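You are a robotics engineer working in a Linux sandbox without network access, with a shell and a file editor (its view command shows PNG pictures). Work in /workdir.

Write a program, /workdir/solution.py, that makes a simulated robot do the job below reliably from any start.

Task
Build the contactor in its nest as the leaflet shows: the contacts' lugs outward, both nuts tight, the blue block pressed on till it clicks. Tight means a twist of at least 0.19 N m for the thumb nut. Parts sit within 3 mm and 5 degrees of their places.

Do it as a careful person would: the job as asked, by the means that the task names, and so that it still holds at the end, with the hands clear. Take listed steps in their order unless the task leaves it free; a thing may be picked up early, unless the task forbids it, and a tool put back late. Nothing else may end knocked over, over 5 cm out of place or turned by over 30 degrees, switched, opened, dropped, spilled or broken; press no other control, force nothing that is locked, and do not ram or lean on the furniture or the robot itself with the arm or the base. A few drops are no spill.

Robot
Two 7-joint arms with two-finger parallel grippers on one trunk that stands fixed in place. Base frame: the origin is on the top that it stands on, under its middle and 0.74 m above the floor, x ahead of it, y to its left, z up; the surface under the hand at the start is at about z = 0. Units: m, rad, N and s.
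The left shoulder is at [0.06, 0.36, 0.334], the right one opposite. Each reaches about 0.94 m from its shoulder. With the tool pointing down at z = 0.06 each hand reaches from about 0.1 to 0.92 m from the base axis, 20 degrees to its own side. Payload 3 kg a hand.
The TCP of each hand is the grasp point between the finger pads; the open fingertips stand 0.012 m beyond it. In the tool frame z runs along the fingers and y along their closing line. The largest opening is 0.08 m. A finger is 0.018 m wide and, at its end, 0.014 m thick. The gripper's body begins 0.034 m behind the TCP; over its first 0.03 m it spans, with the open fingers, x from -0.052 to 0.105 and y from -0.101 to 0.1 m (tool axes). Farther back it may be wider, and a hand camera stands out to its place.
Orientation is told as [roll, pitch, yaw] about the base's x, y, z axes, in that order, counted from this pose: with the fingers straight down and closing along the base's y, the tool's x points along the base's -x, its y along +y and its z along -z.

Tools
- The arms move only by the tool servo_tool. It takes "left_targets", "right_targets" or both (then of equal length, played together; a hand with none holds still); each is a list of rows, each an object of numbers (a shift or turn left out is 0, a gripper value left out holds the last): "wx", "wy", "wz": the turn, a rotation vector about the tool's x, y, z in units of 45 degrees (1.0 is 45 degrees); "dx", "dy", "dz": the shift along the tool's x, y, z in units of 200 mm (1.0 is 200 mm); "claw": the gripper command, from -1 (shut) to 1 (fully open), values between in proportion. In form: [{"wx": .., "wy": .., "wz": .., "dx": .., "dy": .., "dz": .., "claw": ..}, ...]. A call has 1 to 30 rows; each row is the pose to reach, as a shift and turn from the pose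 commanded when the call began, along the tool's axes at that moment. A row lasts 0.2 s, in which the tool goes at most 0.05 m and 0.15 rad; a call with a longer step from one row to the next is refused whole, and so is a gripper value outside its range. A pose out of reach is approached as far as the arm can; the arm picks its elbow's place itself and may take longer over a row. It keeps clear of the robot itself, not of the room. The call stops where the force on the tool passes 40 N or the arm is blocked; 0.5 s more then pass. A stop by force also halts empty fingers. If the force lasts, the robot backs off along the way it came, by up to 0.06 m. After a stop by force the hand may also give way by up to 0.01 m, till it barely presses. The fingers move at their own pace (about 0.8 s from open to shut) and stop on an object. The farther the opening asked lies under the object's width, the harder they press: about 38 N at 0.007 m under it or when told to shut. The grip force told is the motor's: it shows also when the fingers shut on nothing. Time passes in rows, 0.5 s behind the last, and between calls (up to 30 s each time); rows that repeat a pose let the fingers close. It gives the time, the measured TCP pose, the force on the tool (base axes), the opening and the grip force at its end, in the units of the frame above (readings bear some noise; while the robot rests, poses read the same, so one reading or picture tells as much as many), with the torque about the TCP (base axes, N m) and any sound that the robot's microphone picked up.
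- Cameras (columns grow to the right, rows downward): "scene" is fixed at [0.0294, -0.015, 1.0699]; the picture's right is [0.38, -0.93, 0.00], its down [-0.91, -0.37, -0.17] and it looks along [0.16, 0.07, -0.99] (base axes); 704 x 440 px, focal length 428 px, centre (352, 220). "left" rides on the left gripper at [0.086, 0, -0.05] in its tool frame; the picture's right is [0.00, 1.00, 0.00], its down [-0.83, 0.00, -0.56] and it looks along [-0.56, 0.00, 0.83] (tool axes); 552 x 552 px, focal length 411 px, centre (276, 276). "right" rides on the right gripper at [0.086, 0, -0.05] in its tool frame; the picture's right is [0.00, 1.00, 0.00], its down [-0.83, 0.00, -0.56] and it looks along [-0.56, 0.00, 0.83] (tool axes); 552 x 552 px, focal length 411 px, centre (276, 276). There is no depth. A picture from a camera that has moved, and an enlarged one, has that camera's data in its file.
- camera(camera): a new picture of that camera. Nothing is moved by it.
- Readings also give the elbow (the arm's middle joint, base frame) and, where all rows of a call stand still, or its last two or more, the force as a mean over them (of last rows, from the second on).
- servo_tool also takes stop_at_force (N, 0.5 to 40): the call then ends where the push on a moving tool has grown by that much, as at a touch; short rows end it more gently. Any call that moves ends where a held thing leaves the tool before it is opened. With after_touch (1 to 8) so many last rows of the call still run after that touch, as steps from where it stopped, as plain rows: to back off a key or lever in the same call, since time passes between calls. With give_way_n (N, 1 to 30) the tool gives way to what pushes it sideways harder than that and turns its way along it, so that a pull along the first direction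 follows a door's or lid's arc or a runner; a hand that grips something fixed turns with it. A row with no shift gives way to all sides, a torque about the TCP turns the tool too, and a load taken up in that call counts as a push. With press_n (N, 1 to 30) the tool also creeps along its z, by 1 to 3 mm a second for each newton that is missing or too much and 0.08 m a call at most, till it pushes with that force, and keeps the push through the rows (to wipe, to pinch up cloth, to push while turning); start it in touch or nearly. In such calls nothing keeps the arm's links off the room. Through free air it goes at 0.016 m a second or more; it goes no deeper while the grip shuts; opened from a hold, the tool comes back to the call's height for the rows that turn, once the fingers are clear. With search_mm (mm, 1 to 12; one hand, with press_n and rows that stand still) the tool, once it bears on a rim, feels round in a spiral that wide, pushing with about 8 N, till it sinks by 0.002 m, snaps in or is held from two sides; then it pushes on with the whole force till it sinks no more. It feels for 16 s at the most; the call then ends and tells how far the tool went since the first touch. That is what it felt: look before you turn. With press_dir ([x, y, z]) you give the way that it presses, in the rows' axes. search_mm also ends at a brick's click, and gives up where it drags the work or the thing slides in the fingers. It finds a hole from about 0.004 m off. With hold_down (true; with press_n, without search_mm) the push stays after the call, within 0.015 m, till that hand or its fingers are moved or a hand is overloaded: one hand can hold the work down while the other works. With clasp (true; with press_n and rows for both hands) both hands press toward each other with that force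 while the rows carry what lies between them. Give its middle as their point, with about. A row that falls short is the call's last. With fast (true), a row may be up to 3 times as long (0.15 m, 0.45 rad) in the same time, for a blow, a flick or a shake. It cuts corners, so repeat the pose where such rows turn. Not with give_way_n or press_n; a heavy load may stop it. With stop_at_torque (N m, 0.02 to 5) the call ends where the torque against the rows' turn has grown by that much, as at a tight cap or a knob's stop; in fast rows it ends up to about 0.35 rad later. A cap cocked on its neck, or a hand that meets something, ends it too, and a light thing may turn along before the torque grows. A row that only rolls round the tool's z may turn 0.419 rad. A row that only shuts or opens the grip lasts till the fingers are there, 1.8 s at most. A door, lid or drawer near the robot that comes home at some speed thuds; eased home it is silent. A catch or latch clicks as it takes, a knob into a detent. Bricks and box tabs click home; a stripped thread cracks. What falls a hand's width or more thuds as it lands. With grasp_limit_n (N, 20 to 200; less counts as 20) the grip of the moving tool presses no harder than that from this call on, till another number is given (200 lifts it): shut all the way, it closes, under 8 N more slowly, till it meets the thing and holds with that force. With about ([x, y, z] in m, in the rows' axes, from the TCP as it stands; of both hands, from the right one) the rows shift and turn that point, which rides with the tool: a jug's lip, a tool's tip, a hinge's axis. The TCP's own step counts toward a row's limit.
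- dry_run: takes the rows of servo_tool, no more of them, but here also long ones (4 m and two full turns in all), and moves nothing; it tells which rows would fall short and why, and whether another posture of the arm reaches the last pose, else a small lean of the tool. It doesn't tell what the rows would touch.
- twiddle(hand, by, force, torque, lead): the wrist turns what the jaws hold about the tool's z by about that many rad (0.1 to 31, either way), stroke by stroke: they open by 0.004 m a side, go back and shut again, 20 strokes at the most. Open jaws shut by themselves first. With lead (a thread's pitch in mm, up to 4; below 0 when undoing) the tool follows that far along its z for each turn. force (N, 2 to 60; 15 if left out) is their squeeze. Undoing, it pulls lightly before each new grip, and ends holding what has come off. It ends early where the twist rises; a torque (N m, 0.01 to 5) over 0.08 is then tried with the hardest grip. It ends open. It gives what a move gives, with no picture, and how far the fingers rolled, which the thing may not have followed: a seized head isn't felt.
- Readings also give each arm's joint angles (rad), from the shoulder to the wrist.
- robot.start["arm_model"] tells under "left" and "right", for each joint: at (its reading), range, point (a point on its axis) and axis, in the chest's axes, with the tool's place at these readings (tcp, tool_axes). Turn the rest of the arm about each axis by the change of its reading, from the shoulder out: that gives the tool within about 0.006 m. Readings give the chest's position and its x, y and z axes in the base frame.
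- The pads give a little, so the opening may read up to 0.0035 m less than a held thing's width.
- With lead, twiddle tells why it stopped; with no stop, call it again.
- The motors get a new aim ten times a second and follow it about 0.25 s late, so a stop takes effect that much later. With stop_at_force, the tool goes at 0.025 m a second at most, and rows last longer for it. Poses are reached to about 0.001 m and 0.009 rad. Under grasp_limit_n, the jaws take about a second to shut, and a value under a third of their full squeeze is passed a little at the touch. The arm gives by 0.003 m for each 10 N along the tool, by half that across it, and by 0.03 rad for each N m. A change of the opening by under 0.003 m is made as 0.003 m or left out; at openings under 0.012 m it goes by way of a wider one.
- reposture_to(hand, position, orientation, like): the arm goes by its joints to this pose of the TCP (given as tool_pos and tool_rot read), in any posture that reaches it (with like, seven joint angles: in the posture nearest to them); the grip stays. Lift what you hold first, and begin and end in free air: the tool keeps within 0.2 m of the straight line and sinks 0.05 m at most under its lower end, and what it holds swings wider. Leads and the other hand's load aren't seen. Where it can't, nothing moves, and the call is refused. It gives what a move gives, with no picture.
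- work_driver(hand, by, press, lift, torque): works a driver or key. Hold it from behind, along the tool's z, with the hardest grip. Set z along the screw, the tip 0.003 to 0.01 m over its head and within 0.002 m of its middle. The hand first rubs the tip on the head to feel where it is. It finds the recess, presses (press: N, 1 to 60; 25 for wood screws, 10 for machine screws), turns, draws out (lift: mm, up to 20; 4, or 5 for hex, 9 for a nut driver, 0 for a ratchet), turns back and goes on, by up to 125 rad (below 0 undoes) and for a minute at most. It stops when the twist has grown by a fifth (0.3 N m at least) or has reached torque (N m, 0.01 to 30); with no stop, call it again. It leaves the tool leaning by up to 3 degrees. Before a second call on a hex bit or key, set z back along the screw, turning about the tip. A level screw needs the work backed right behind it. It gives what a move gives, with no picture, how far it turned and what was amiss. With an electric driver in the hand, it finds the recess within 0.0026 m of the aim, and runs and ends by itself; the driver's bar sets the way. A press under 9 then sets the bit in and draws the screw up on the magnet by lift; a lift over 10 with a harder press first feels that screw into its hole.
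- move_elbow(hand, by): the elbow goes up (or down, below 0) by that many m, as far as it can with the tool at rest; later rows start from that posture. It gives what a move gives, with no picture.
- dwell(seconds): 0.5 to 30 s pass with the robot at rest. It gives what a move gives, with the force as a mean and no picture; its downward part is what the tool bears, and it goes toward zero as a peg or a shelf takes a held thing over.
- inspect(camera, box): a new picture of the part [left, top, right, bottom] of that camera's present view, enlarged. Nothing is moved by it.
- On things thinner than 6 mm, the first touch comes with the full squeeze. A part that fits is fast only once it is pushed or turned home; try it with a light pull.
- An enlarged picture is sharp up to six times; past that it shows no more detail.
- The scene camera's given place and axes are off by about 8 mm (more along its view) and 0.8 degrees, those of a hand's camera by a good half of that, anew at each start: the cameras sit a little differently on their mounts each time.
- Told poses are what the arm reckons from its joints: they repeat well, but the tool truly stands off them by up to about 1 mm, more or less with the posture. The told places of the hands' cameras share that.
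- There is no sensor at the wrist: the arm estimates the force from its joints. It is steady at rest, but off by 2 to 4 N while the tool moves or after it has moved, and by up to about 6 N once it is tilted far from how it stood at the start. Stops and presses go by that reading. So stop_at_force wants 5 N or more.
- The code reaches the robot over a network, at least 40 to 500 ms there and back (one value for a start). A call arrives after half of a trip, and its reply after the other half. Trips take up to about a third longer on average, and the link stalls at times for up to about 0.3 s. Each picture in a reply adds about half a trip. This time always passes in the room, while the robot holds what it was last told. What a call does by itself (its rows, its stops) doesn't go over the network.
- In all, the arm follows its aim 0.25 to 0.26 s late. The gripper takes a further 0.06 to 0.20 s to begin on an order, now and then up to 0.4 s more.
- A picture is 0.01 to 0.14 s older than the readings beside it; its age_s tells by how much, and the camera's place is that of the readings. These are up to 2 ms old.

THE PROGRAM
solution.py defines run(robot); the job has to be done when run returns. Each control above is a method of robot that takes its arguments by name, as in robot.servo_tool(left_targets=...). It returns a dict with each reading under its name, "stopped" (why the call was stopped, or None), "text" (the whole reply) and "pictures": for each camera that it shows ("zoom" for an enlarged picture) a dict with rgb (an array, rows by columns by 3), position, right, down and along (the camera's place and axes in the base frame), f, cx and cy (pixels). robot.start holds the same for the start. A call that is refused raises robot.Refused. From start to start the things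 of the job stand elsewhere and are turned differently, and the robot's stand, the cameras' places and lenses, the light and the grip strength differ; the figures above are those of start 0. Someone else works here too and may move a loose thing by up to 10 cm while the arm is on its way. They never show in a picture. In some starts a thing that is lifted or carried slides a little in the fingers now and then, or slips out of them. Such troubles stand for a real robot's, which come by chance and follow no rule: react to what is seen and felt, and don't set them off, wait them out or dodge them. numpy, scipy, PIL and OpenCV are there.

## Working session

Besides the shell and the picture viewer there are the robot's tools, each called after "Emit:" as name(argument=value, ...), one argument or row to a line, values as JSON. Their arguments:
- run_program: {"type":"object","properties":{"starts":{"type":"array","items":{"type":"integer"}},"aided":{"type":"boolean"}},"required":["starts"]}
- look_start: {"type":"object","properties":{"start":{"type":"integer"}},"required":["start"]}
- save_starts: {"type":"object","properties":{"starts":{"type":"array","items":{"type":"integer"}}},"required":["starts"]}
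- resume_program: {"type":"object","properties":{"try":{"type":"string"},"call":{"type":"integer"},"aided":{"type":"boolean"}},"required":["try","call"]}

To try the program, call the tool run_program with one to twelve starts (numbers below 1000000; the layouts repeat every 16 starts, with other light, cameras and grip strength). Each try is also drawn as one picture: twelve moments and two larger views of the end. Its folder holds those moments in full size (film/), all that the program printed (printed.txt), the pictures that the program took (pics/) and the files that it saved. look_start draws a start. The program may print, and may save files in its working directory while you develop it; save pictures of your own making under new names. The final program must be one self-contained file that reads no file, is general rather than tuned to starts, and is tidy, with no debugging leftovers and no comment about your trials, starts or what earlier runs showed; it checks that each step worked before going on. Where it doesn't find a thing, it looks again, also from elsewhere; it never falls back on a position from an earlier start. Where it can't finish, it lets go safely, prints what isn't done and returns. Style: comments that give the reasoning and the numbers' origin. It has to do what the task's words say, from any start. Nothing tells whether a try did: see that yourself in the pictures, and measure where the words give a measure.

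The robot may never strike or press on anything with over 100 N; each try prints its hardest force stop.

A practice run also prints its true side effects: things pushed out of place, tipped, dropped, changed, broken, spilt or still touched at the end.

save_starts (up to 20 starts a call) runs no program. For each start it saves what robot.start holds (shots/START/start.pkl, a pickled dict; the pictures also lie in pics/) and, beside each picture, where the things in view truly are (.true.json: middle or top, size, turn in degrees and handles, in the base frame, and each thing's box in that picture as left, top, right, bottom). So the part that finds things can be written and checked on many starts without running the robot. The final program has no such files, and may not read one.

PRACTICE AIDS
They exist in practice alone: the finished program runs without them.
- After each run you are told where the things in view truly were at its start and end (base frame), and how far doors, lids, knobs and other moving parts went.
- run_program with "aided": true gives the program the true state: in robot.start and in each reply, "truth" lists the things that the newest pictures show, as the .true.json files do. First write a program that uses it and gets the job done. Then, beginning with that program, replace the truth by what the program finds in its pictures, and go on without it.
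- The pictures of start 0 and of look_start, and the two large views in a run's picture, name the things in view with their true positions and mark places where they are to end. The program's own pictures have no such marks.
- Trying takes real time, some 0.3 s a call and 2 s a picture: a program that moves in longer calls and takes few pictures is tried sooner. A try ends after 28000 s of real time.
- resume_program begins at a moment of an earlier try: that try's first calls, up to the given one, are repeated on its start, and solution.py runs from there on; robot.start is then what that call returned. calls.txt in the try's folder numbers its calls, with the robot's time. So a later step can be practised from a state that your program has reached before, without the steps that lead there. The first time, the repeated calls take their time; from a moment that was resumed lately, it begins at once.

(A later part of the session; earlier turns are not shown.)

```bash
cd /workdir && cat src/30_vision* src/40_finding*
```

```text
# ---------------------------------------------------------- fitting models

class Thing:
    """A model at a pose.  An imprint tells for each edge point how far beside it (pixels),
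    and how clearly, an earlier picture from the same side showed its edge."""

    def __init__(self, kind, T, imprint=None, shape=None):
        self.kind, self.T, self.imprint, self.shape = kind, T, imprint, shape or SHAPES[kind]

    def corners(self):
        return carry(self.T, np.vstack(self.shape.hulls))

    def top(self):
        return self.corners()[:, 2].max()

    def perched(self):
        """Whether it lies on the assembly, and not on the mat."""
        return self.corners()[:, 2].min() > 8 * MM

    def rest(self):
        return int(np.argmax([rest.T[2, :3] @ self.T[2, :3] for rest in rests(self.kind)]))

    def freedom(self, slide, rise, spin):
        """The spread of its pose as it lies on the mat: it may slide and spin, but hardly rise or tilt."""
        up = abs(self.T[2, :3])
        spin *= bool(PERIODS[self.kind] or up[2] < 0.9)
        return spread(*(slide + (rise - slide) * up), *(spin * up))


class View:
    """A picture, the camera's pose as told, and (T) its pose as best known."""

    def __init__(self, picture, mount=np.eye(4)):
        axes = np.array([picture["right"], picture["down"], picture["along"]]).T
        self.told = pose(picture["position"], Rotation.from_matrix(axes).as_matrix())
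        self.T = self.told @ mount
        self.rgb, self.f = picture["rgb"], picture["f"]
        self.centre = np.array([picture["cx"], picture["cy"]]) - 0.5
        self.size = np.array(self.rgb.shape[1::-1])
        self.fingers = []
        # The root lifts the edges of the black frame; the blur calms the grain.
        self.image = cv2.GaussianBlur(np.sqrt(self.rgb.astype(np.float32) / 255), (0, 0), 0.9)

    @cached_property
    def tint(self):
        rgb = cv2.GaussianBlur(self.rgb.astype(np.float32), (0, 0), 1) + 6
        return np.log(rgb[..., ::2] / rgb[..., 1:2])

    @cached_property
    def grain(self):
        """The edges' directions, as doubled angles, so that it does not matter which side is the brighter."""
        dx, dy = (cv2.Sobel(self.image, cv2.CV_32F, *order, scale=0.25) for order in ((1, 0), (0, 1)))
        field = np.dstack([(dx * dx - dy * dy).sum(2), (2 * dx * dy).sum(2)])
        return field / ((dx * dx + dy * dy).sum(2, keepdims=True) + 0.04 ** 2)

    @cached_property
    def solid(self):
        """1 where the picture does not show the mat.  Shade and glare pale its green, but keep the hue."""
        green = (self.tint[..., 0] < -0.12) & (abs(self.tint[..., 1] + 0.05) < 0.2)
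        mat = np.median(self.tint[green], 0) if green.any() else np.array([-0.25, -0.05])
        depth, hue = self.tint @ mat / (mat @ mat), self.tint @ (mat[1], -mat[0]) / norm(mat)
        odd = np.float32(np.hypot((depth - 1) / 0.55, hue / 0.14))
        # A strong colour bleeds onto the mat beside it: there the outline is taken at half its strength.
        bled = (odd < 0.45 * cv2.dilate(odd, disc(3))) & (cv2.erode(odd, disc(3)) < 1)
        mask = np.uint8((odd > 1) & ~bled)
        # Bores, and the spring's inside, count as part of the thing round them.
        mask = cv2.morphologyEx(mask, cv2.MORPH_CLOSE, np.ones((3, 3), np.uint8))
        for outline in cv2.findContours(mask, cv2.RETR_LIST, cv2.CHAIN_APPROX_SIMPLE)[0]:
            if cv2.contourArea(outline) < (0.035 * self.scale(self.ground(outline.mean((0, 1))))) ** 2:
                cv2.drawContours(mask, [outline], 0, 1, cv2.FILLED)
        return mask

    def project(self, points):
        local = carry(inv(self.T), points)
        return local[..., :2] / np.maximum(local[..., 2:], 1e-3) * self.f + self.centre

    def inside(self, pixels, border=0):
        return ((pixels >= border) & (pixels <= self.size - 1 - border)).all(-1)

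    def ground(self, pixels, height=0.0):
        """Where the rays through these pixels meet a level plane."""
        local = (np.asarray(pixels, float) - self.centre) / self.f
        rays = np.concatenate([local, np.ones_like(local[..., :1])], -1) @ self.T[:3, :3].T
        return self.T[:3, 3] + rays * (height - self.T[2, 3]) / np.minimum(rays[..., 2:], -1e-3)

    def scale(self, point):
        """Pixels per metre at that point."""
        return self.f / norm(point - self.T[:3, 3])

    def visible(self, thing, others):
        """The numbers of the thing's edge points that nothing hides."""
        eye = self.T[:3, 3]
        points = carry(thing.T, thing.shape.outline(carry(inv(thing.T), eye)))
        keep = np.flatnonzero(self.inside(self.project(points), 4) & (thing.imprint is None or thing.imprint[:, 1] > 0.7))
        for other in dict.fromkeys([thing, *self.fingers, *others]):
            back = inv(other.T)
            keep = keep[~other.shape.hides(carry(back, points[keep]), carry(back, eye))]
        return keep

    def measure(self, thing, keep, reach):
        """Edge points in the model's frame, their pixels and normals, and what seek finds within reach (mm)."""
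        points = thing.shape.outline(carry(inv(thing.T), self.T[:3, 3]))[keep]
        pixels = self.project(carry(thing.T, points))
        along = unit(self.project(carry(thing.T, points + 1e-4 * thing.shape.tangents[keep])) - pixels)
        normals = np.c_[-along[:, 1], along[:, 0]]
        beside = 0 if thing.imprint is None else thing.imprint[keep, :1]
        reach = max(2.0, reach * MM * self.scale(carry(thing.T, thing.shape.middle)))
        return points, pixels, normals, *self.seek(pixels + beside * normals, normals, reach)

    def seek(self, pixels, normals, reach):
        """Looks along each normal for a colour step: gives its offset and its clearness (0 to 1)."""
        steps = np.arange(-int(reach) - 2, int(reach) + 3)
        lines = pixels[:, None] + steps[:, None] * normals[:, None]
        along = np.c_[normals[:, 1], -normals[:, 0]][:, None]
        colours = sum(cv2.remap(self.image, (lines + k * along).astype(np.float32), None, cv2.INTER_LINEAR,
                                borderMode=cv2.BORDER_REPLICATE) for k in (-3, -1, 1, 3)) / 4
        slope = norm(colours[:, 2:] - colours[:, :-2], axis=2)
        before, peak, after, steps = slope[:, :-2], slope[:, 1:-1], slope[:, 2:], steps[2:-2]
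        # Near steps are preferred to strong ones, as a part shows many parallel edges.
        merit = ((peak >= before) & (peak > after)) * peak / (peak + 0.06) * np.exp(-(steps / (0.85 * reach)) ** 2)
        best = np.arange(len(pixels)), merit.argmax(1)
        before, peak, after = before[best], peak[best], after[best]
        fraction = np.clip(0.5 * (before - after) / np.minimum(before - 2 * peak + after, -1e-9), -0.5, 0.5)
        return steps[best[1]] + fraction, (merit[best] > 0) * np.clip((peak - 0.012) / 0.03, 0, 1)


def fit(views, things, others=(), reaches=(2, 1.2, 0.7, 0.5), view_spread=None, mount_spread=None):
    """Moves things, and cameras too, till the models' edges lie on the pictures' edges.

    things maps each thing to how far it may be from where it is thought to be (None: it is known).
    With view_spread each camera pose is corrected, with mount_spread all of them alike as well.
    reaches are the widths of the search, in mm, round by round.  others only hide edges.
    Gives the mount's correction.
    """
    movers = list(things) + list(views)
    spreads = list(things.values()) + [view_spread] * len(views) + [mount_spread]
    prior = np.concatenate([np.full(6, 1e-8) if s is None else np.maximum(s, 1e-8) for s in spreads]) ** -2
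    first = [mover.T for mover in movers]
    state = np.zeros(len(prior))
    for number, reach in enumerate(reaches):
        if number % 3 == 0:
            shown = {(view, thing): view.visible(thing, [*things, *others]) for view in views for thing in things}
        rows, misses, weights, softness = [], [], [], []
        for (view, thing), keep in shown.items():
            if len(keep) == 0:
                continue
            points, pixels, normals, offsets, clearness = view.measure(thing, keep, reach)
            scale = view.scale(carry(thing.T, points.mean(0)))
            # An edge in the picture spans a plane with the camera; the point has to lie in it.
            planes = unit(np.c_[normals, -(((pixels - view.centre) * normals).sum(1) + offsets) / view.f])
            relative = inv(view.T) @ thing.T
            seen, own = carry(relative, points), planes @ relative[:3, :3]
            row = np.zeros((len(keep), len(movers) + 1, 6))
            row[:, movers.index(thing)] = np.c_[own, np.cross(points, own)]
            row[:, movers.index(view)] = row[:, -1] = -np.c_[planes, np.cross(seen, planes)]
            rows.append(row.reshape(len(keep), -1))
            misses.append((planes * seen).sum(1))
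            # Bevels blur an edge by about 0.3 mm, and no edge is better than a pixel.
            weights.append(clearness / max(0.3 * MM, 1 / scale) ** 2)
            softness.append(np.full(len(keep), max(0.35 * reach * MM, 0.7 / scale)))
        if not rows:
            break
        rows, misses, weights, softness = (np.concatenate(v) for v in (rows, misses, weights, softness))
        step = np.zeros(len(state))
        for _ in range(5):
            robust = weights / (1 + ((misses + rows @ step) / softness) ** 2)
            step = -np.linalg.solve(rows.T @ (robust[:, None] * rows) + np.diag(prior),
                                    rows.T @ (robust * misses) + prior * state)
        state += step
        for i, mover in enumerate(movers):
            mount = twist(state[-6:]) if mover in views else np.eye(4)
            mover.T = first[i] @ mount @ twist(state[6 * i:6 * i + 6])
    return twist(state[-6:])


def borne_out(view, thing, others):
    """For each visible edge point of a thing, how clearly the picture shows an edge just there (0 to 1)."""
    keep = view.visible(thing, others)
    if len(keep) == 0:
        return np.zeros(0)
    *_, offsets, clearness = view.measure(thing, keep, 0.7)
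    near = max(1.0, 0.35 * MM * view.scale(carry(thing.T, thing.shape.middle))) if thing.imprint is None else 0.7
    return clearness * (abs(offsets) < near)


def support(view, thing, others=()):
    """The share of a thing's visible edges that the picture bears out: some 0.8 at the true pose, 0.3 at a false one."""
    marks = borne_out(view, thing, others)
    return float(marks.mean()) if len(marks) >= 12 else 0.0


def imprint_of(view, thing, others):
    keep, imprint = view.visible(thing, others), np.zeros((len(thing.shape.points), 2))
    if len(keep):
        *_, offsets, clearness = view.measure(thing, keep, 0.7)
        imprint[keep] = np.c_[offsets, clearness * (abs(offsets) < 2)]
    return imprint


def scan(view, thing, poses, others, blur):
    """Rates many poses of a thing at once, by how well edges in the picture run along the model's."""
    keep = view.visible(thing, others)
    if len(keep) == 0:
        return np.zeros(len(poses))
    keep = keep[::max(1, len(keep) // 400)]
    field = cv2.GaussianBlur(view.grain, (0, 0), max(0.7, blur * MM * view.scale(thing.T[:3, 3])))
    poses = inv(view.T) @ np.array(poses)
    points = thing.shape.outline(carry(inv(thing.T), view.T[:3, 3]))[keep]
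    ends = [(points + k * thing.shape.tangents[keep]) @ poses[:, :3, :3].transpose(0, 2, 1) + poses[:, None, :3, 3]
            for k in (0, 1e-4)]
    pixels, ahead = (e[..., :2] / e[..., 2:] * view.f + view.centre for e in ends)
    along = unit(ahead - pixels)
    found = cv2.remap(field, pixels.astype(np.float32), None, cv2.INTER_LINEAR)
    return (found[..., 0] * (along[..., 1] ** 2 - along[..., 0] ** 2)
            - found[..., 1] * 2 * along[..., 0] * along[..., 1]).mean(1)


def best_fit(view, thing, poses, freedom, others, blur, count=5):
    """Fits a thing from where it is and from the most promising of many poses; gives the best support and pose.

    One fit alone may latch on to the wrong one of several parallel edges.  blur is half the poses' spacing, in mm.
    """
    rated = []
    for T in [thing.T, *poses[np.argsort(-scan(view, thing, poses, others, blur))[:count]]]:
        trial = Thing(thing.kind, T, thing.imprint)
        fit([view], {trial: freedom}, others, np.array([2, 1.4, 1, 0.7, 0.5, 0.4]) * blur)
        rated.append((support(view, trial, others), trial.T))
    return max(rated, key=rating_of)


# ---------------------------------------------------------- finding things

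def rating_of(pair):
    return pair[0]


def fill(canvas, outlines, value=1):
    for pixels in outlines:
        corners = np.round(np.clip(pixels, -2e4, 2e4) * 16).astype(np.int32)
        cv2.fillConvexPoly(canvas, cv2.convexHull(corners), value, shift=4)
    return canvas


def disc(radius):
    return cv2.getStructuringElement(cv2.MORPH_ELLIPSE, (2 * radius + 1, 2 * radius + 1))


def silhouette(view, things):
    hulls = (carry(thing.T, hull) for thing in things for hull in thing.shape.hulls)
    ahead = [hull for hull in hulls if carry(inv(view.T), hull)[:, 2].max() > 0]
    return fill(np.zeros(view.solid.shape, np.uint8), [view.project(hull) for hull in ahead])


def stencil(outlines, rim):
    """A silhouette and the band round it, and where their picture begins."""
    everything = np.vstack(outlines)
    corner = np.floor(everything.min(0)).astype(int) - rim - 1
    size = np.ceil(everything.max(0)).astype(int) + rim + 2 - corner
    inner = fill(np.zeros(size[::-1], np.uint8), [pixels - corner for pixels in outlines])
    cv2.drawContours(inner, cv2.findContours(inner, cv2.RETR_EXTERNAL, cv2.CHAIN_APPROX_SIMPLE)[0], -1, 1, cv2.FILLED)
    return inner, cv2.dilate(inner, disc(rim)) - inner, corner


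def best_match(signs, inner, band):
    match = cv2.matchTemplate(signs, np.float32(inner / inner.sum() - band / band.sum()) / 2, cv2.TM_CCORR)
    _, score, _, place = cv2.minMaxLoc(match)
    return score, np.array(place)


def window(image, corner, size):
    """A cut-out that may reach over the picture's border, where it is zero."""
    return cv2.warpAffine(image, np.c_[np.eye(2), -corner], tuple(int(n) for n in size), flags=cv2.INTER_NEAREST)


def evidence(view, known):
    """+1 where something unknown stands, -1 on bare mat, 0 where known things are in the way."""
    signs = 2 * view.solid.astype(np.float32) - 1
    signs[(cv2.dilate(silhouette(view, [*known, *view.fingers]), disc(3)) > 0) & (signs > 0)] = 0
    return signs


def likeness(view, thing, signs):
    """How well a thing fills its silhouette, how bare the mat is round it, and how true its colour is."""
    outlines = [view.project(carry(thing.T, hull)) for hull in thing.shape.hulls]
    if not view.inside(np.vstack(outlines)).any():
        return 0.0, 0.0, 0.0
    inner, band, corner = stencil(outlines, max(2, int(4 * MM * view.scale(thing.T[:3, 3]))))
    cut, tint = (window(image, corner, inner.shape[::-1]) for image in (signs, view.tint))
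    mine = (inner > 0) & (cut > 0)
    if not mine.any():
        return cut[inner > 0].mean(), 0.0, 0.0
    # Glare washes a colour out, so the strong colours get the wider tolerance.
    wanted = np.array(TINTS[thing.kind])
    miss = norm(np.median(tint[mine], 0) - wanted) / (0.3 + 0.8 * norm(wanted))
    return cut[inner > 0].mean(), -cut[band > 0].mean(), np.exp(-miss ** 4)


def guesses(view, signs, blob, kind, rest):
    """The poses of a thing, lying on the mat like rest, whose silhouettes match a blob best."""
    shape = SHAPES[kind]
    middle = carry(rest, shape.middle)
    pixel, area = blob.mean(0), len(blob)
    spot = view.ground(pixel, middle[2])
    shrink = min(1.0, 45 / area ** 0.5)
    small = cv2.resize(signs, None, fx=shrink, fy=shrink, interpolation=cv2.INTER_AREA)
    play = int(np.ptp(blob, axis=0).max() * shrink * 0.4) + 2
    period = PERIODS[kind] if abs(rest[2, 2]) > 0.95 else 360
    yaws, found = np.arange(0, max(period, 1), 7.5) * DEG, []
    for yaw in yaws:
        T = flat(*spot, yaw) @ pose(-middle) @ rest
        outlines = [(view.project(carry(T, hull)) + 0.5) * shrink - 0.5 for hull in shape.hulls]
        if not 0.12 < cv2.contourArea(cv2.convexHull(np.vstack(outlines).astype(np.float32))) / area / shrink ** 2 < 3:
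            found.append((-1, T))
            continue
        inner, band, corner = stencil(outlines, 3)
        cut = window(small, corner - play, np.array(inner.shape[::-1]) + 2 * play)
        score, place = best_match(cut, inner, band)
        found.append((score, pose(view.ground(pixel + (place - play) / shrink, middle[2]) - spot) @ T))
    scores = np.array([score for score, _ in found])
    peaks = (scores >= np.roll(scores, 1)) & (scores >= np.roll(scores, -1)) & (scores > max(0.55, scores.max() - 0.1))
    return [found[i][1] for i in np.argsort(-scores) if peaks[i]][:4]


def settle(view, thing, others, play=2):
    """Fits a thing that lies on the mat, within play steps of 1.5 mm; it may turn, but hardly rise or tilt."""
    blur, freedom = max(0.75, 0.8 / (MM * view.scale(thing.T[:3, 3]))), thing.freedom(3, 0.1, 5)
    steps, place = span(play, 2 * blur), pose(thing.T[:3, 3])
    poses = place @ lattice(steps, steps, 0, 0, 0, span(freedom[3:].any(), 3)) @ inv(place) @ thing.T
    sureness, thing.T = best_fit(view, thing, poses, freedom, others, blur, play - 1)
    return sureness


def rate(view, thing, signs, others):
    """Fits a thing that lies on the mat.  Gives its rating by silhouette, colour and edges, and its merit.

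    The rating favours a face with few edges; the merit counts the edges that are borne out, against those that are not.
    """
    sureness = settle(view, thing, others)
    filled, bare, colour = likeness(view, thing, signs)
    outline = (filled + bare) / 2 * colour
    merit = outline ** 2 * (sureness - 0.35) * len(view.visible(thing, others)) * (0.8 if thing.rest() else 1)
    return outline * sureness ** 0.5, merit


def find(view, kinds, known, fallen=()):
    """The things of these kinds that a picture shows beside the known ones, each with its rating.

    Kinds named in fallen may lie any way up.
    """
    signs, found = evidence(view, known), []
    count, labels = cv2.connectedComponents(cv2.morphologyEx(np.uint8(signs > 0), cv2.MORPH_OPEN, disc(2)))
    choice = [(kind, rest.T) for kind in kinds for rest in rests(kind)[:None if kind in fallen else 1]]
    for label in range(1, count):
        for _ in range(3):      # things that overlap in the picture make one blob
            blob = np.argwhere((labels == label) & (signs > 0))[:, ::-1]
            if len(blob) < 100:
                break
            scale = MM * view.scale(view.ground(blob.mean(0)))
            things = [Thing(kind, T) for kind, rest in choice if scale > 0.6 and 150 < len(blob) / scale ** 2 < 70000
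                      for T in guesses(view, signs, blob, kind, rest)]
            rated = [(*rate(view, thing, signs, known), thing) for thing in things if likeness(view, thing, signs)[2] > 0.3]
            rating, merit, best = max(rated, key=rating_of, default=(0, 0, None))
            if rating < 0.3:
                break
            rivals = [(more, thing) for less, more, thing in rated
                      if less > 0.8 * rating and thing.kind == best.kind and thing.rest() != best.rest()]
            found.append((rating, max([(merit, best), *rivals], key=rating_of)[1]))
            signs = evidence(view, [*known, *(thing for _, thing in found)])
    return found


def follow(view, part, others):
    """Follows a held part by its imprint, as the camera rides with the fingers.  Gives the support.

    Between the pads a part can slide and swing about the closing line, and turn a little about the hand's axis.
    """
    hand = view.fingers[0].T
    inside, pads = inv(hand) @ part.T, hand @ flat(z=-8 * MM)
    freedom = np.kron(np.eye(2), abs(inside[:3, :3].T)) @ spread(2, 0.6, 2, 0.6, 2, 1.4)
    freedom[5] *= bool(PERIODS[part.kind])
    fit([view], {part: 0.15 * freedom}, others, (0.7, 0.5, 0.3, 0.2))
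    sureness, trial = support(view, part, others), Thing(part.kind, part.T, part.imprint)
    if sureness < 0.55:     # of a part that slid, only the edges along the slide stay put
        # A wider search would offer the edges of like parts beneath.
        for count, stride in ((3, 1.4), (3, 0.5)):
            slips = lattice(span(count, stride), 0, span(count, stride), 0, span(4, 2 * stride), span(2, 2 * stride))
            best, trial.T = best_fit(view, trial, pads @ slips @ inv(pads) @ trial.T, freedom, others, stride / 2, 10)
        if best > sureness + 0.15:
            sureness, part.T = best, trial.T
    return sureness


def sighted(view, thing, others=()):
    """Where a big thing shows in a picture whose camera may be up to 18 mm off; gives the support too."""
    poses = view.T @ lattice(span(9, 2), span(9, 2), span(1, 10), 0, 0, 0) @ inv(view.T) @ thing.T
    return best_fit(view, thing, poses, spread(4, 4, 4, 0.5, 0.5, 1), others, 1.3)


def calibrated(views, stand):
    """Corrects views of the stand, and its pose; gives the camera mount's correction and the poorest view's support."""
    corners = np.array(list(itertools.product(*zip(stand.shape.low, stand.shape.high))))
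    sightings = [(view, view.project(carry(T, corners))) for view in views for sure, T in [sighted(view, stand)] if sure > 0.4]
    if len(sightings) < 2:
        return np.eye(4), 0.0
    # The mounts are told to be off by some 5 mm (more along the view) and half a degree; each pose, by under 1 mm.
    mount_spread, stand_spread = spread(5, 5, 8, 0.5, 0.5, 0.5), spread(10, 10, 0, 0, 0, 3)

    def misses(values):
        mount, T = twist(values[:6] * mount_spread), stand.T @ twist(values[6:] * stand_spread)
        return np.concatenate([values] + [(view.project(carry(view.T @ inv(view.T @ mount) @ T, corners)) - pixels).ravel() / 2
                                          for view, pixels in sightings])

    values = least_squares(misses, np.zeros(12), loss="soft_l1").x
    mount, stand.T = twist(values[:6] * mount_spread), stand.T @ twist(values[6:] * stand_spread)
    for view in views:
        view.T = view.T @ mount
    mount = mount @ fit(views, {stand: stand_spread}, (), (2, 1.5, 1.2, 1, 0.7, 0.5),
                        spread(0.4, 0.4, 0.4, 0.04, 0.04, 0.04), mount_spread)
    return mount, min(support(view, stand) for view in views)


def find_leaflet(views):
    """The leaflet faces the robot, and its foot is a patch of the mat that no view shows bare."""
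    cell, first = 3 * MM, np.array([0.3, -0.8])
    x, y = np.meshgrid(first[0] + cell * np.arange(220), first[1] + cell * np.arange(534))
    seen = np.array([cv2.remap(evidence(view, []), np.float32(view.project(np.dstack([x, y, 0 * x]))), None,
                               cv2.INTER_NEAREST) for view in views])
    signs = np.where(seen.min(0) < 0, -1, seen.max(0))
    found = []
    for yaw in np.arange(60, 121, 2) * DEG:
        inner, band, corner = stencil([carry(flat(yaw=yaw), SHAPES["leaflet"].hulls[0])[:, :2] / cell], 5)
        score, place = best_match(signs, inner, band)
        found.append((score, flat(*(first + (place - corner) * cell), 0, yaw)))
    score, T = max(found, key=rating_of)
    return Thing("leaflet", T) if score > 0.25 else None
```

```bash
cd /workdir && cat src/50_arm* src/60_room* 
```

```text
# -------------------------------------------------------------------- arms
# The hand's frame is the tool's, turned over so that z points up the hand.  An
# upright hand is then flat(x, y, z, yaw), and yaw tells where its camera is.

CAMERA = pose((0.086, 0, 0.05), turn(y=34.28 * DEG) @ np.array([[0, -1, 0], [-1, 0, 0], [0, 0, -1]]))
ROW_UNITS = np.array([0.2, -0.2, -0.2, 45 * DEG, -45 * DEG, -45 * DEG])
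WIDE = 80
# The force reading is off by up to 4 N in motion, so a lighter touch would be a false alarm.
TOUCH = 6
# The arms' feet and the camera's post, as x, y and the radius within which dry runs let no part of a hand come.
PILLARS = np.array([(0.06, 0.36, 0.097), (0.06, -0.36, 0.097), (0, 0, 0.024)])
BULK = skin(palm_model()[:7] + finger_model(30), 30)


@lru_cache(None)
def finger_shape(opening):
    """What the fingers hide in a picture; a little bulkier than they are."""
    return Shape(finger_model(opening, 1.5), 50)


def between(start, goal, stride=0.047, swing=0.14):
    """Poses on the straight way to goal, no farther apart than a row may go."""
    step = untwist(inv(start) @ goal)
    count = max(1, int(np.ceil(max(norm(step[:3]) / stride, norm(step[3:]) / swing))))
    return [start @ twist(step * (i + 1) / count) for i in range(count)]


def off_pillars(poses, points):
    """For each pose, how far these points of the hand keep from the pillars."""
    places = points @ poses[:, :2, :3].transpose(0, 2, 1) + poses[:, None, :2, 3]
    return (norm(places[:, :, None] - PILLARS[:, :2], axis=3) - PILLARS[:, 2]).min((1, 2))


class Arm:
    def __init__(self, robot, hand):
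        self.robot, self.hand, self.side = robot, hand, 1 if hand == "left" else -1
        self.reply = robot.start
        self.shoulder = np.add(robot.start["chest position"], robot.start["arm_model"][hand]["point"][1])
        self.aim = self.told()          # the pose last commanded, from which rows count
        self.mount = np.eye(4)          # how the camera truly sits, against how it is told to
        self.slack = np.eye(4)          # what the last look at the frame said the told pose is off by
        # High over its own side: out of the other arm's way, and of its camera's.
        self.home = flat(0.4, 0.38 * self.side, 0.68, np.pi)
        self.parked = False
        self.sounds = []

    def read(self, name):
        return self.reply[f"{self.hand}_{name}"]

    def told(self):
        axes = Rotation.from_euler("xyz", self.read("tool_rot")).as_matrix() @ turn(z=np.pi)
        return pose(self.read("tool_pos"), axes)

    @property
    def opening(self):
        return self.read("opening") / MM

    def steps(self, poses):
        """Shifts and turns from the present aim; a turn counts on past half a circle, as the robot takes it."""
        steps = [np.zeros(6)]
        for T in poses:
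            step = untwist(inv(self.aim) @ T)
            other = np.r_[step[:3], step[3:] - 2 * np.pi * unit(step[3:])]
            steps.append(min(step, other, key=lambda choice: norm(choice - steps[-1])))
        return np.array(steps)

    def rows(self, poses, opening=None):
        """The fingers wait for three rows, as a way begins by rising clear."""
        rows = [dict(zip(("dx", "dy", "dz", "wx", "wy", "wz"), step.tolist())) for step in self.steps(poses)[1:] / ROW_UNITS]
        for row in rows[min(3, len(rows) - 1):] if opening is not None else ():
            row["claw"] = float(np.clip(2 * opening / WIDE - 1, -1, 1))
        return {f"{self.hand}_targets": rows}

    def call(self, tool, **arguments):
        try:
            self.reply = getattr(self.robot, tool)(**arguments)
        except self.robot.Refused as refusal:
            raise Trouble(f"the {self.hand} arm refused {tool}: {refusal}") from refusal

    def servo(self, poses, opening=None, **options):
        """Plays rows; gives why they were stopped, or None."""
        self.call("servo_tool", **self.rows(poses, opening), **options)
        self.parked = False
        self.sounds.append(str(self.reply.get("heard")))
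        stopped, short = self.reply["stopped"], "out of reach" in self.reply["text"]
        self.aim = self.told() if stopped or short else poses[-1]
        return stopped or ("it fell short" if short and self.miss(poses[-1]) > 5 else None)

    def miss(self, T):
        """How far the hand is off a pose, in mm; 0.6 degrees count as one."""
        step = untwist(inv(T) @ self.told())
        return max(norm(step[:3]) / MM, norm(step[3:]) / (0.6 * DEG))

    def move(self, waypoints, opening=None, stride=0.047, **options):
        poses = [T for a, b in zip([self.aim, *waypoints], waypoints) for T in between(a, b, stride)]
        poses.append(poses[-1])         # a row to settle in, as a picture often follows
        while poses:
            fitting = norm(np.diff(self.steps(poses[:30])[:, 3:], axis=0), axis=1) < 0.149
            count = int(np.cumprod(fitting).sum())
            stopped, poses = self.servo(poses[:count], opening, **options), poses[count:]
            if stopped:
                raise Trouble(f"the {self.hand} arm stopped on its way: {stopped}")
        if self.miss(self.aim) > 1.7:       # it lags where a joint has far to go
            self.servo([self.aim] * 5)

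    def rise(self, height, stride=0.047):
        """Goes up; where the robot itself is in the way, up and away from it."""
        place = self.aim[:2, 3]
        away = unit(place - min(PILLARS[:, :2], key=lambda pillar: norm(place - pillar)))
        goals = [flat(*drift * away, height) @ self.aim for drift in (0, 0.012, 0.025, 0.05)]
        near = off_pillars(self.aim[None], BULK)[0] < 0.08
        self.move([next((goal for goal in goals if near and self.can(between(self.aim, goal, 0.02))), goals[0])], stride=stride)

    def feel(self, goal, stride=1.6 * MM, force=TOUCH):
        """Goes slowly to goal; gives why it stopped before, or None."""
        poses = between(self.aim, goal, stride, 0.04)
        for first in range(0, len(poses), 30):
            stopped = self.servo(poses[first:first + 30], stop_at_force=force)
            if stopped:
                return stopped
        return None

    def corrected(self, now, wanted):
        """The aim that takes the hand from where it is seen to where it is wanted.

        The motors' aims lie on a grid of 1 mm and half a degree, so only whole steps tell truly.
        """
        shift = np.round((wanted[:3, 3] - now[:3, 3]) / MM) * MM
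        swing = np.round(untwist(wanted @ inv(now))[3:] / (0.5 * DEG)) * 0.5 * DEG
        return pose(self.aim[:3, 3] + shift, turn(*swing) @ self.aim[:3, :3])

    def grip(self, opening):
        return self.servo([self.aim], opening)

    def push(self, force):
        """Presses down, and eases off again by as much as the arm gave: 0.3 mm for each newton."""
        resting = self.read("wrist_force")[2]
        self.servo([self.aim] * 15, press_n=force)
        self.aim = self.told()
        self.servo([raised(self.aim, max(0.0, self.read("wrist_force")[2] - resting) * 0.3 * MM)] * 3)
        self.aim = self.told()

    def screw(self, angle, torque, squeeze):
        """Turns a nut on an M5 stud (pitch 0.8 mm); says whether the twist rose to this torque."""
        self.call("twiddle", hand=self.hand, by=angle, force=squeeze, torque=torque, lead=np.copysign(0.8, angle))
        self.aim = self.told()
        return "rose to the torque" in str(self.reply["stopped"])

    def can(self, poses):
        """Asks the robot whether the arm can follow these poses without meeting its limits or itself."""
        try:
            return f"{self.hand} hand would fall short" not in self.robot.dry_run(**self.rows(poses))
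        except self.robot.Refused:
            return False

    def unwind(self):
        """At home the arm takes its plain posture again, so that its elbow cannot drift from job to job."""
        self.call("reposture_to", hand=self.hand, position=self.home[:3, 3].tolist(), orientation=[0, 0, 0],
                  like=[-0.03, -0.45, 0, 1.6, 0, 1.99, -0.05])
        self.aim, self.parked = self.told(), True

    def view(self, picture):
        view = View(picture, self.mount)
        view.arm = self
        view.fingers = [Thing("fingers", self.seen(view), shape=finger_shape(round(self.opening)))]
        return view

    def seen(self, view):
        """The hand's pose in a view; the camera's pose is told more steadily than the tool's."""
        return view.T @ inv(CAMERA @ self.mount)

    def look(self):
        return self.view(self.robot.camera(camera=self.hand)["pictures"][self.hand])

    def look_closely(self):
        """The whole view at twice the size, put together from its enlarged quarters."""
        tiles = [[self.robot.inspect(camera=self.hand, box=[x, y, x + 276, y + 276])["pictures"]["zoom"]
                  for x in (0, 276)] for y in (0, 276)]
        return self.view({**tiles[0][0], "rgb": np.vstack([np.hstack([tile["rgb"] for tile in row]) for row in tiles])})

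    def wrists(self, poses):
        """Where the wrist joint is for these poses, and the last joint's angle from the middle of its range."""
        ahead, up, place = poses[:, :3, 0], poses[:, :3, 2], poses[:, :3, 3]
        inward = unit(np.cross(up, np.cross(self.shoulder - place, up)))
        roll = self.side * np.arctan2((np.cross(inward, ahead) * up).sum(1), (inward * ahead).sum(1))
        return place + 0.207 * up + 0.088 * inward, wrap(roll + 0.785)

    def undersides(self, poses):
        """Points 70 mm under the middle of the wrist and of the forearm, which bulges some 80 mm to its side."""
        wrists = self.wrists(poses)[0]
        upward = unit(self.shoulder + (0, 0, 0.35) - wrists)
        across = unit(np.cross(poses[:, :3, 2], wrists - poses[:, :3, 3]))
        return np.array([wrists + a * across + b * upward for a in span(2, 0.04) for b in (0, 0.06, 0.12)]) - (0, 0, 0.07)

    def strain(self, poses):
        """How near each pose is to the arm's limits, or to the robot itself: 0 is easy, 1 is the limit.

        By the arm's model the wrist is 0.19 to 0.72 m from the shoulder, and rolls 2.86 rad either way.
        """
        poses = np.array(poses)
        wrists, roll = self.wrists(poses)
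        stretch = abs(norm(wrists - self.shoulder, axis=1) - 0.456) / 0.25
        return np.max([stretch, abs(roll) / 2.75, 1 - off_pillars(poses, BULK) / 0.2], axis=0)


# ------------------------------------------------------ room for the hands

PALM = np.vstack([skin(palm_model()[:6], 8), skin(palm_model()[6:], 20)])


@lru_cache(None)
def finger_skin(opening):
    return skin(finger_model(opening), 3)


SHARES = np.linspace(0, 1, 41)[:, None]


def tracks(start, goal, foot):
    """Lines over the mat from start to goal: straight, in arcs round the arm's foot, and bowed away from the post."""
    bow = np.sin(np.pi * SHARES)
    straight = start + SHARES * (goal - start)
    ends = np.array([(norm(end - foot), np.arctan2(*(end - foot)[::-1])) for end in (start, goal)])
    radius, angle = np.hsplit(ends[0] + SHARES * (ends[1] - ends[0]), 2)
    yield straight
    for size in (0.05, 0.1, 0.15, 0.22):
        yield foot + (radius + size * bow) * np.c_[np.cos(angle), np.sin(angle)]
        yield straight + size * bow * unit((0.35, 0) - (start + goal) / 2)


class Relief:
    """The height of all that stands on the mat, on a grid of 1 mm.

    What clears it at some pose also clears it all the way straight up from there.
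    """
    FIRST, SIZE = np.array([-0.25, -0.9]), np.array([1150, 1800])
    # Side margins in mm for the fingers and for the rest of the hand: ample, fair, and the least.
    MARGINS = ((3, 12), (2, 7), (1, 4))

    def __init__(self, things):
        layers = []
        for thing in things:
            for hull in thing.shape.hulls:
                low, high = carry(thing.T, hull).reshape(2, -1, 3)
                steps = 30 if thing.kind == "leaflet" else 1
                for i in range(steps):
                    layers.append(np.vstack([low + (high - low) * k / steps for k in (i, i + 1)]))
        heights = np.zeros(self.SIZE[::-1], np.float32)
        for layer in sorted(layers, key=lambda layer: layer[:, 2].max()):
            fill(heights, [(layer[:, :2] - self.FIRST) / MM], float(layer[:, 2].max()))
        self.grown = {0: heights}

    def under(self, points, margin=0):
        if margin not in self.grown:
            kernel = disc(margin) if margin < 10 else np.ones((2 * margin - 3,) * 2, np.uint8)
            self.grown[margin] = cv2.dilate(self.grown[0], kernel)
        cells = np.clip(np.round((points[..., :2] - self.FIRST) / MM).astype(int), 0, self.SIZE - 1)
        return self.grown[margin][cells[..., 1], cells[..., 0]]

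    def gap(self, points, margin):
        return (points[..., 2] - self.under(points, margin)).min()

    def tightness(self, arm, T, opening):
        """0 where the hand has ample room, 2 where it has the least that will do, None where it has not."""
        fingers, palm = carry(T, finger_skin(round(opening))), carry(T, PALM)
        if self.gap(arm.undersides(T[None]), 45) < 0:
            return None
        level = None
        for i, (near, far) in reversed(list(enumerate(self.MARGINS))):
            if self.gap(fingers, near) < 0.5 * MM or self.gap(palm, far) < 0.7 * far * MM:
                break
            level = i
        return level

    def route(self, arm, start, goal, load=None):
        """Waypoints from start to goal: up, across as low as is safe, and down.  None where there is no way.

        load is points of a held part, in the hand's frame.
        """
        hand = np.vstack([finger_skin(WIDE)[::5], finger_skin(0)[::5], PALM[::3]] + ([] if load is None else [load]))
        first, last = (Rotation.from_matrix(T[:3, :3]).as_euler("ZYX") for T in (start, goal))
        spin = wrap(last[0] - first[0])
        for track, sweep in itertools.product(tracks(start[:2, 3], goal[:2, 3], arm.shoulder[:2]),
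                                              (spin, spin - np.copysign(2 * np.pi, spin))):
            length = norm(np.diff(track, axis=0), axis=1).max() * len(track)
            count = int(max(length / 0.044, abs(sweep) / 0.125, norm(last[1:] - first[1:]) / 0.06)) + 2
            shares = np.linspace(0, 1, count)[:, None]
            angles = first + shares * np.r_[sweep, last[1:] - first[1:]]
            places = np.transpose([np.interp(shares[:, 0], SHARES[:, 0], values) for values in track.T])
            across = [pose((*place, 0), axes) for place, axes in zip(places, Rotation.from_euler("ZYX", angles).as_matrix())]
            # The arm cuts corners by some 15 mm at full speed.
            safe = max(20 * MM - self.gap(np.array([carry(T, hand) for T in across]), 22),
                       10 * MM - self.gap(arm.undersides(np.array(across)), 45))
            heights = np.maximum(safe, start[2, 3] + shares[:, 0] * (goal[2, 3] - start[2, 3]))
            across = [raised(T, z) for T, z in zip(across, heights)]
            way = [across[0], *across, across[-1], goal]
            # Where an end of the way is strained, or near a pillar, the rest of it may be as much so.
            strains, rooms = arm.strain([start, *way]), off_pillars(np.array([start, *way]), hand)
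            if (safe < 0.5 and strains.max() <= max(0.93, *(strains[[0, -1]] + 0.025))
                    and rooms.min() >= min(0.005, *(rooms[[0, -1]] - 0.005))):
                return way
        return None


def thinned(way):
    """Enough of a route's waypoints for a dry run."""
    return way[1:-2:max(1, (len(way) + 2) // 6)] + way[-2:]
```

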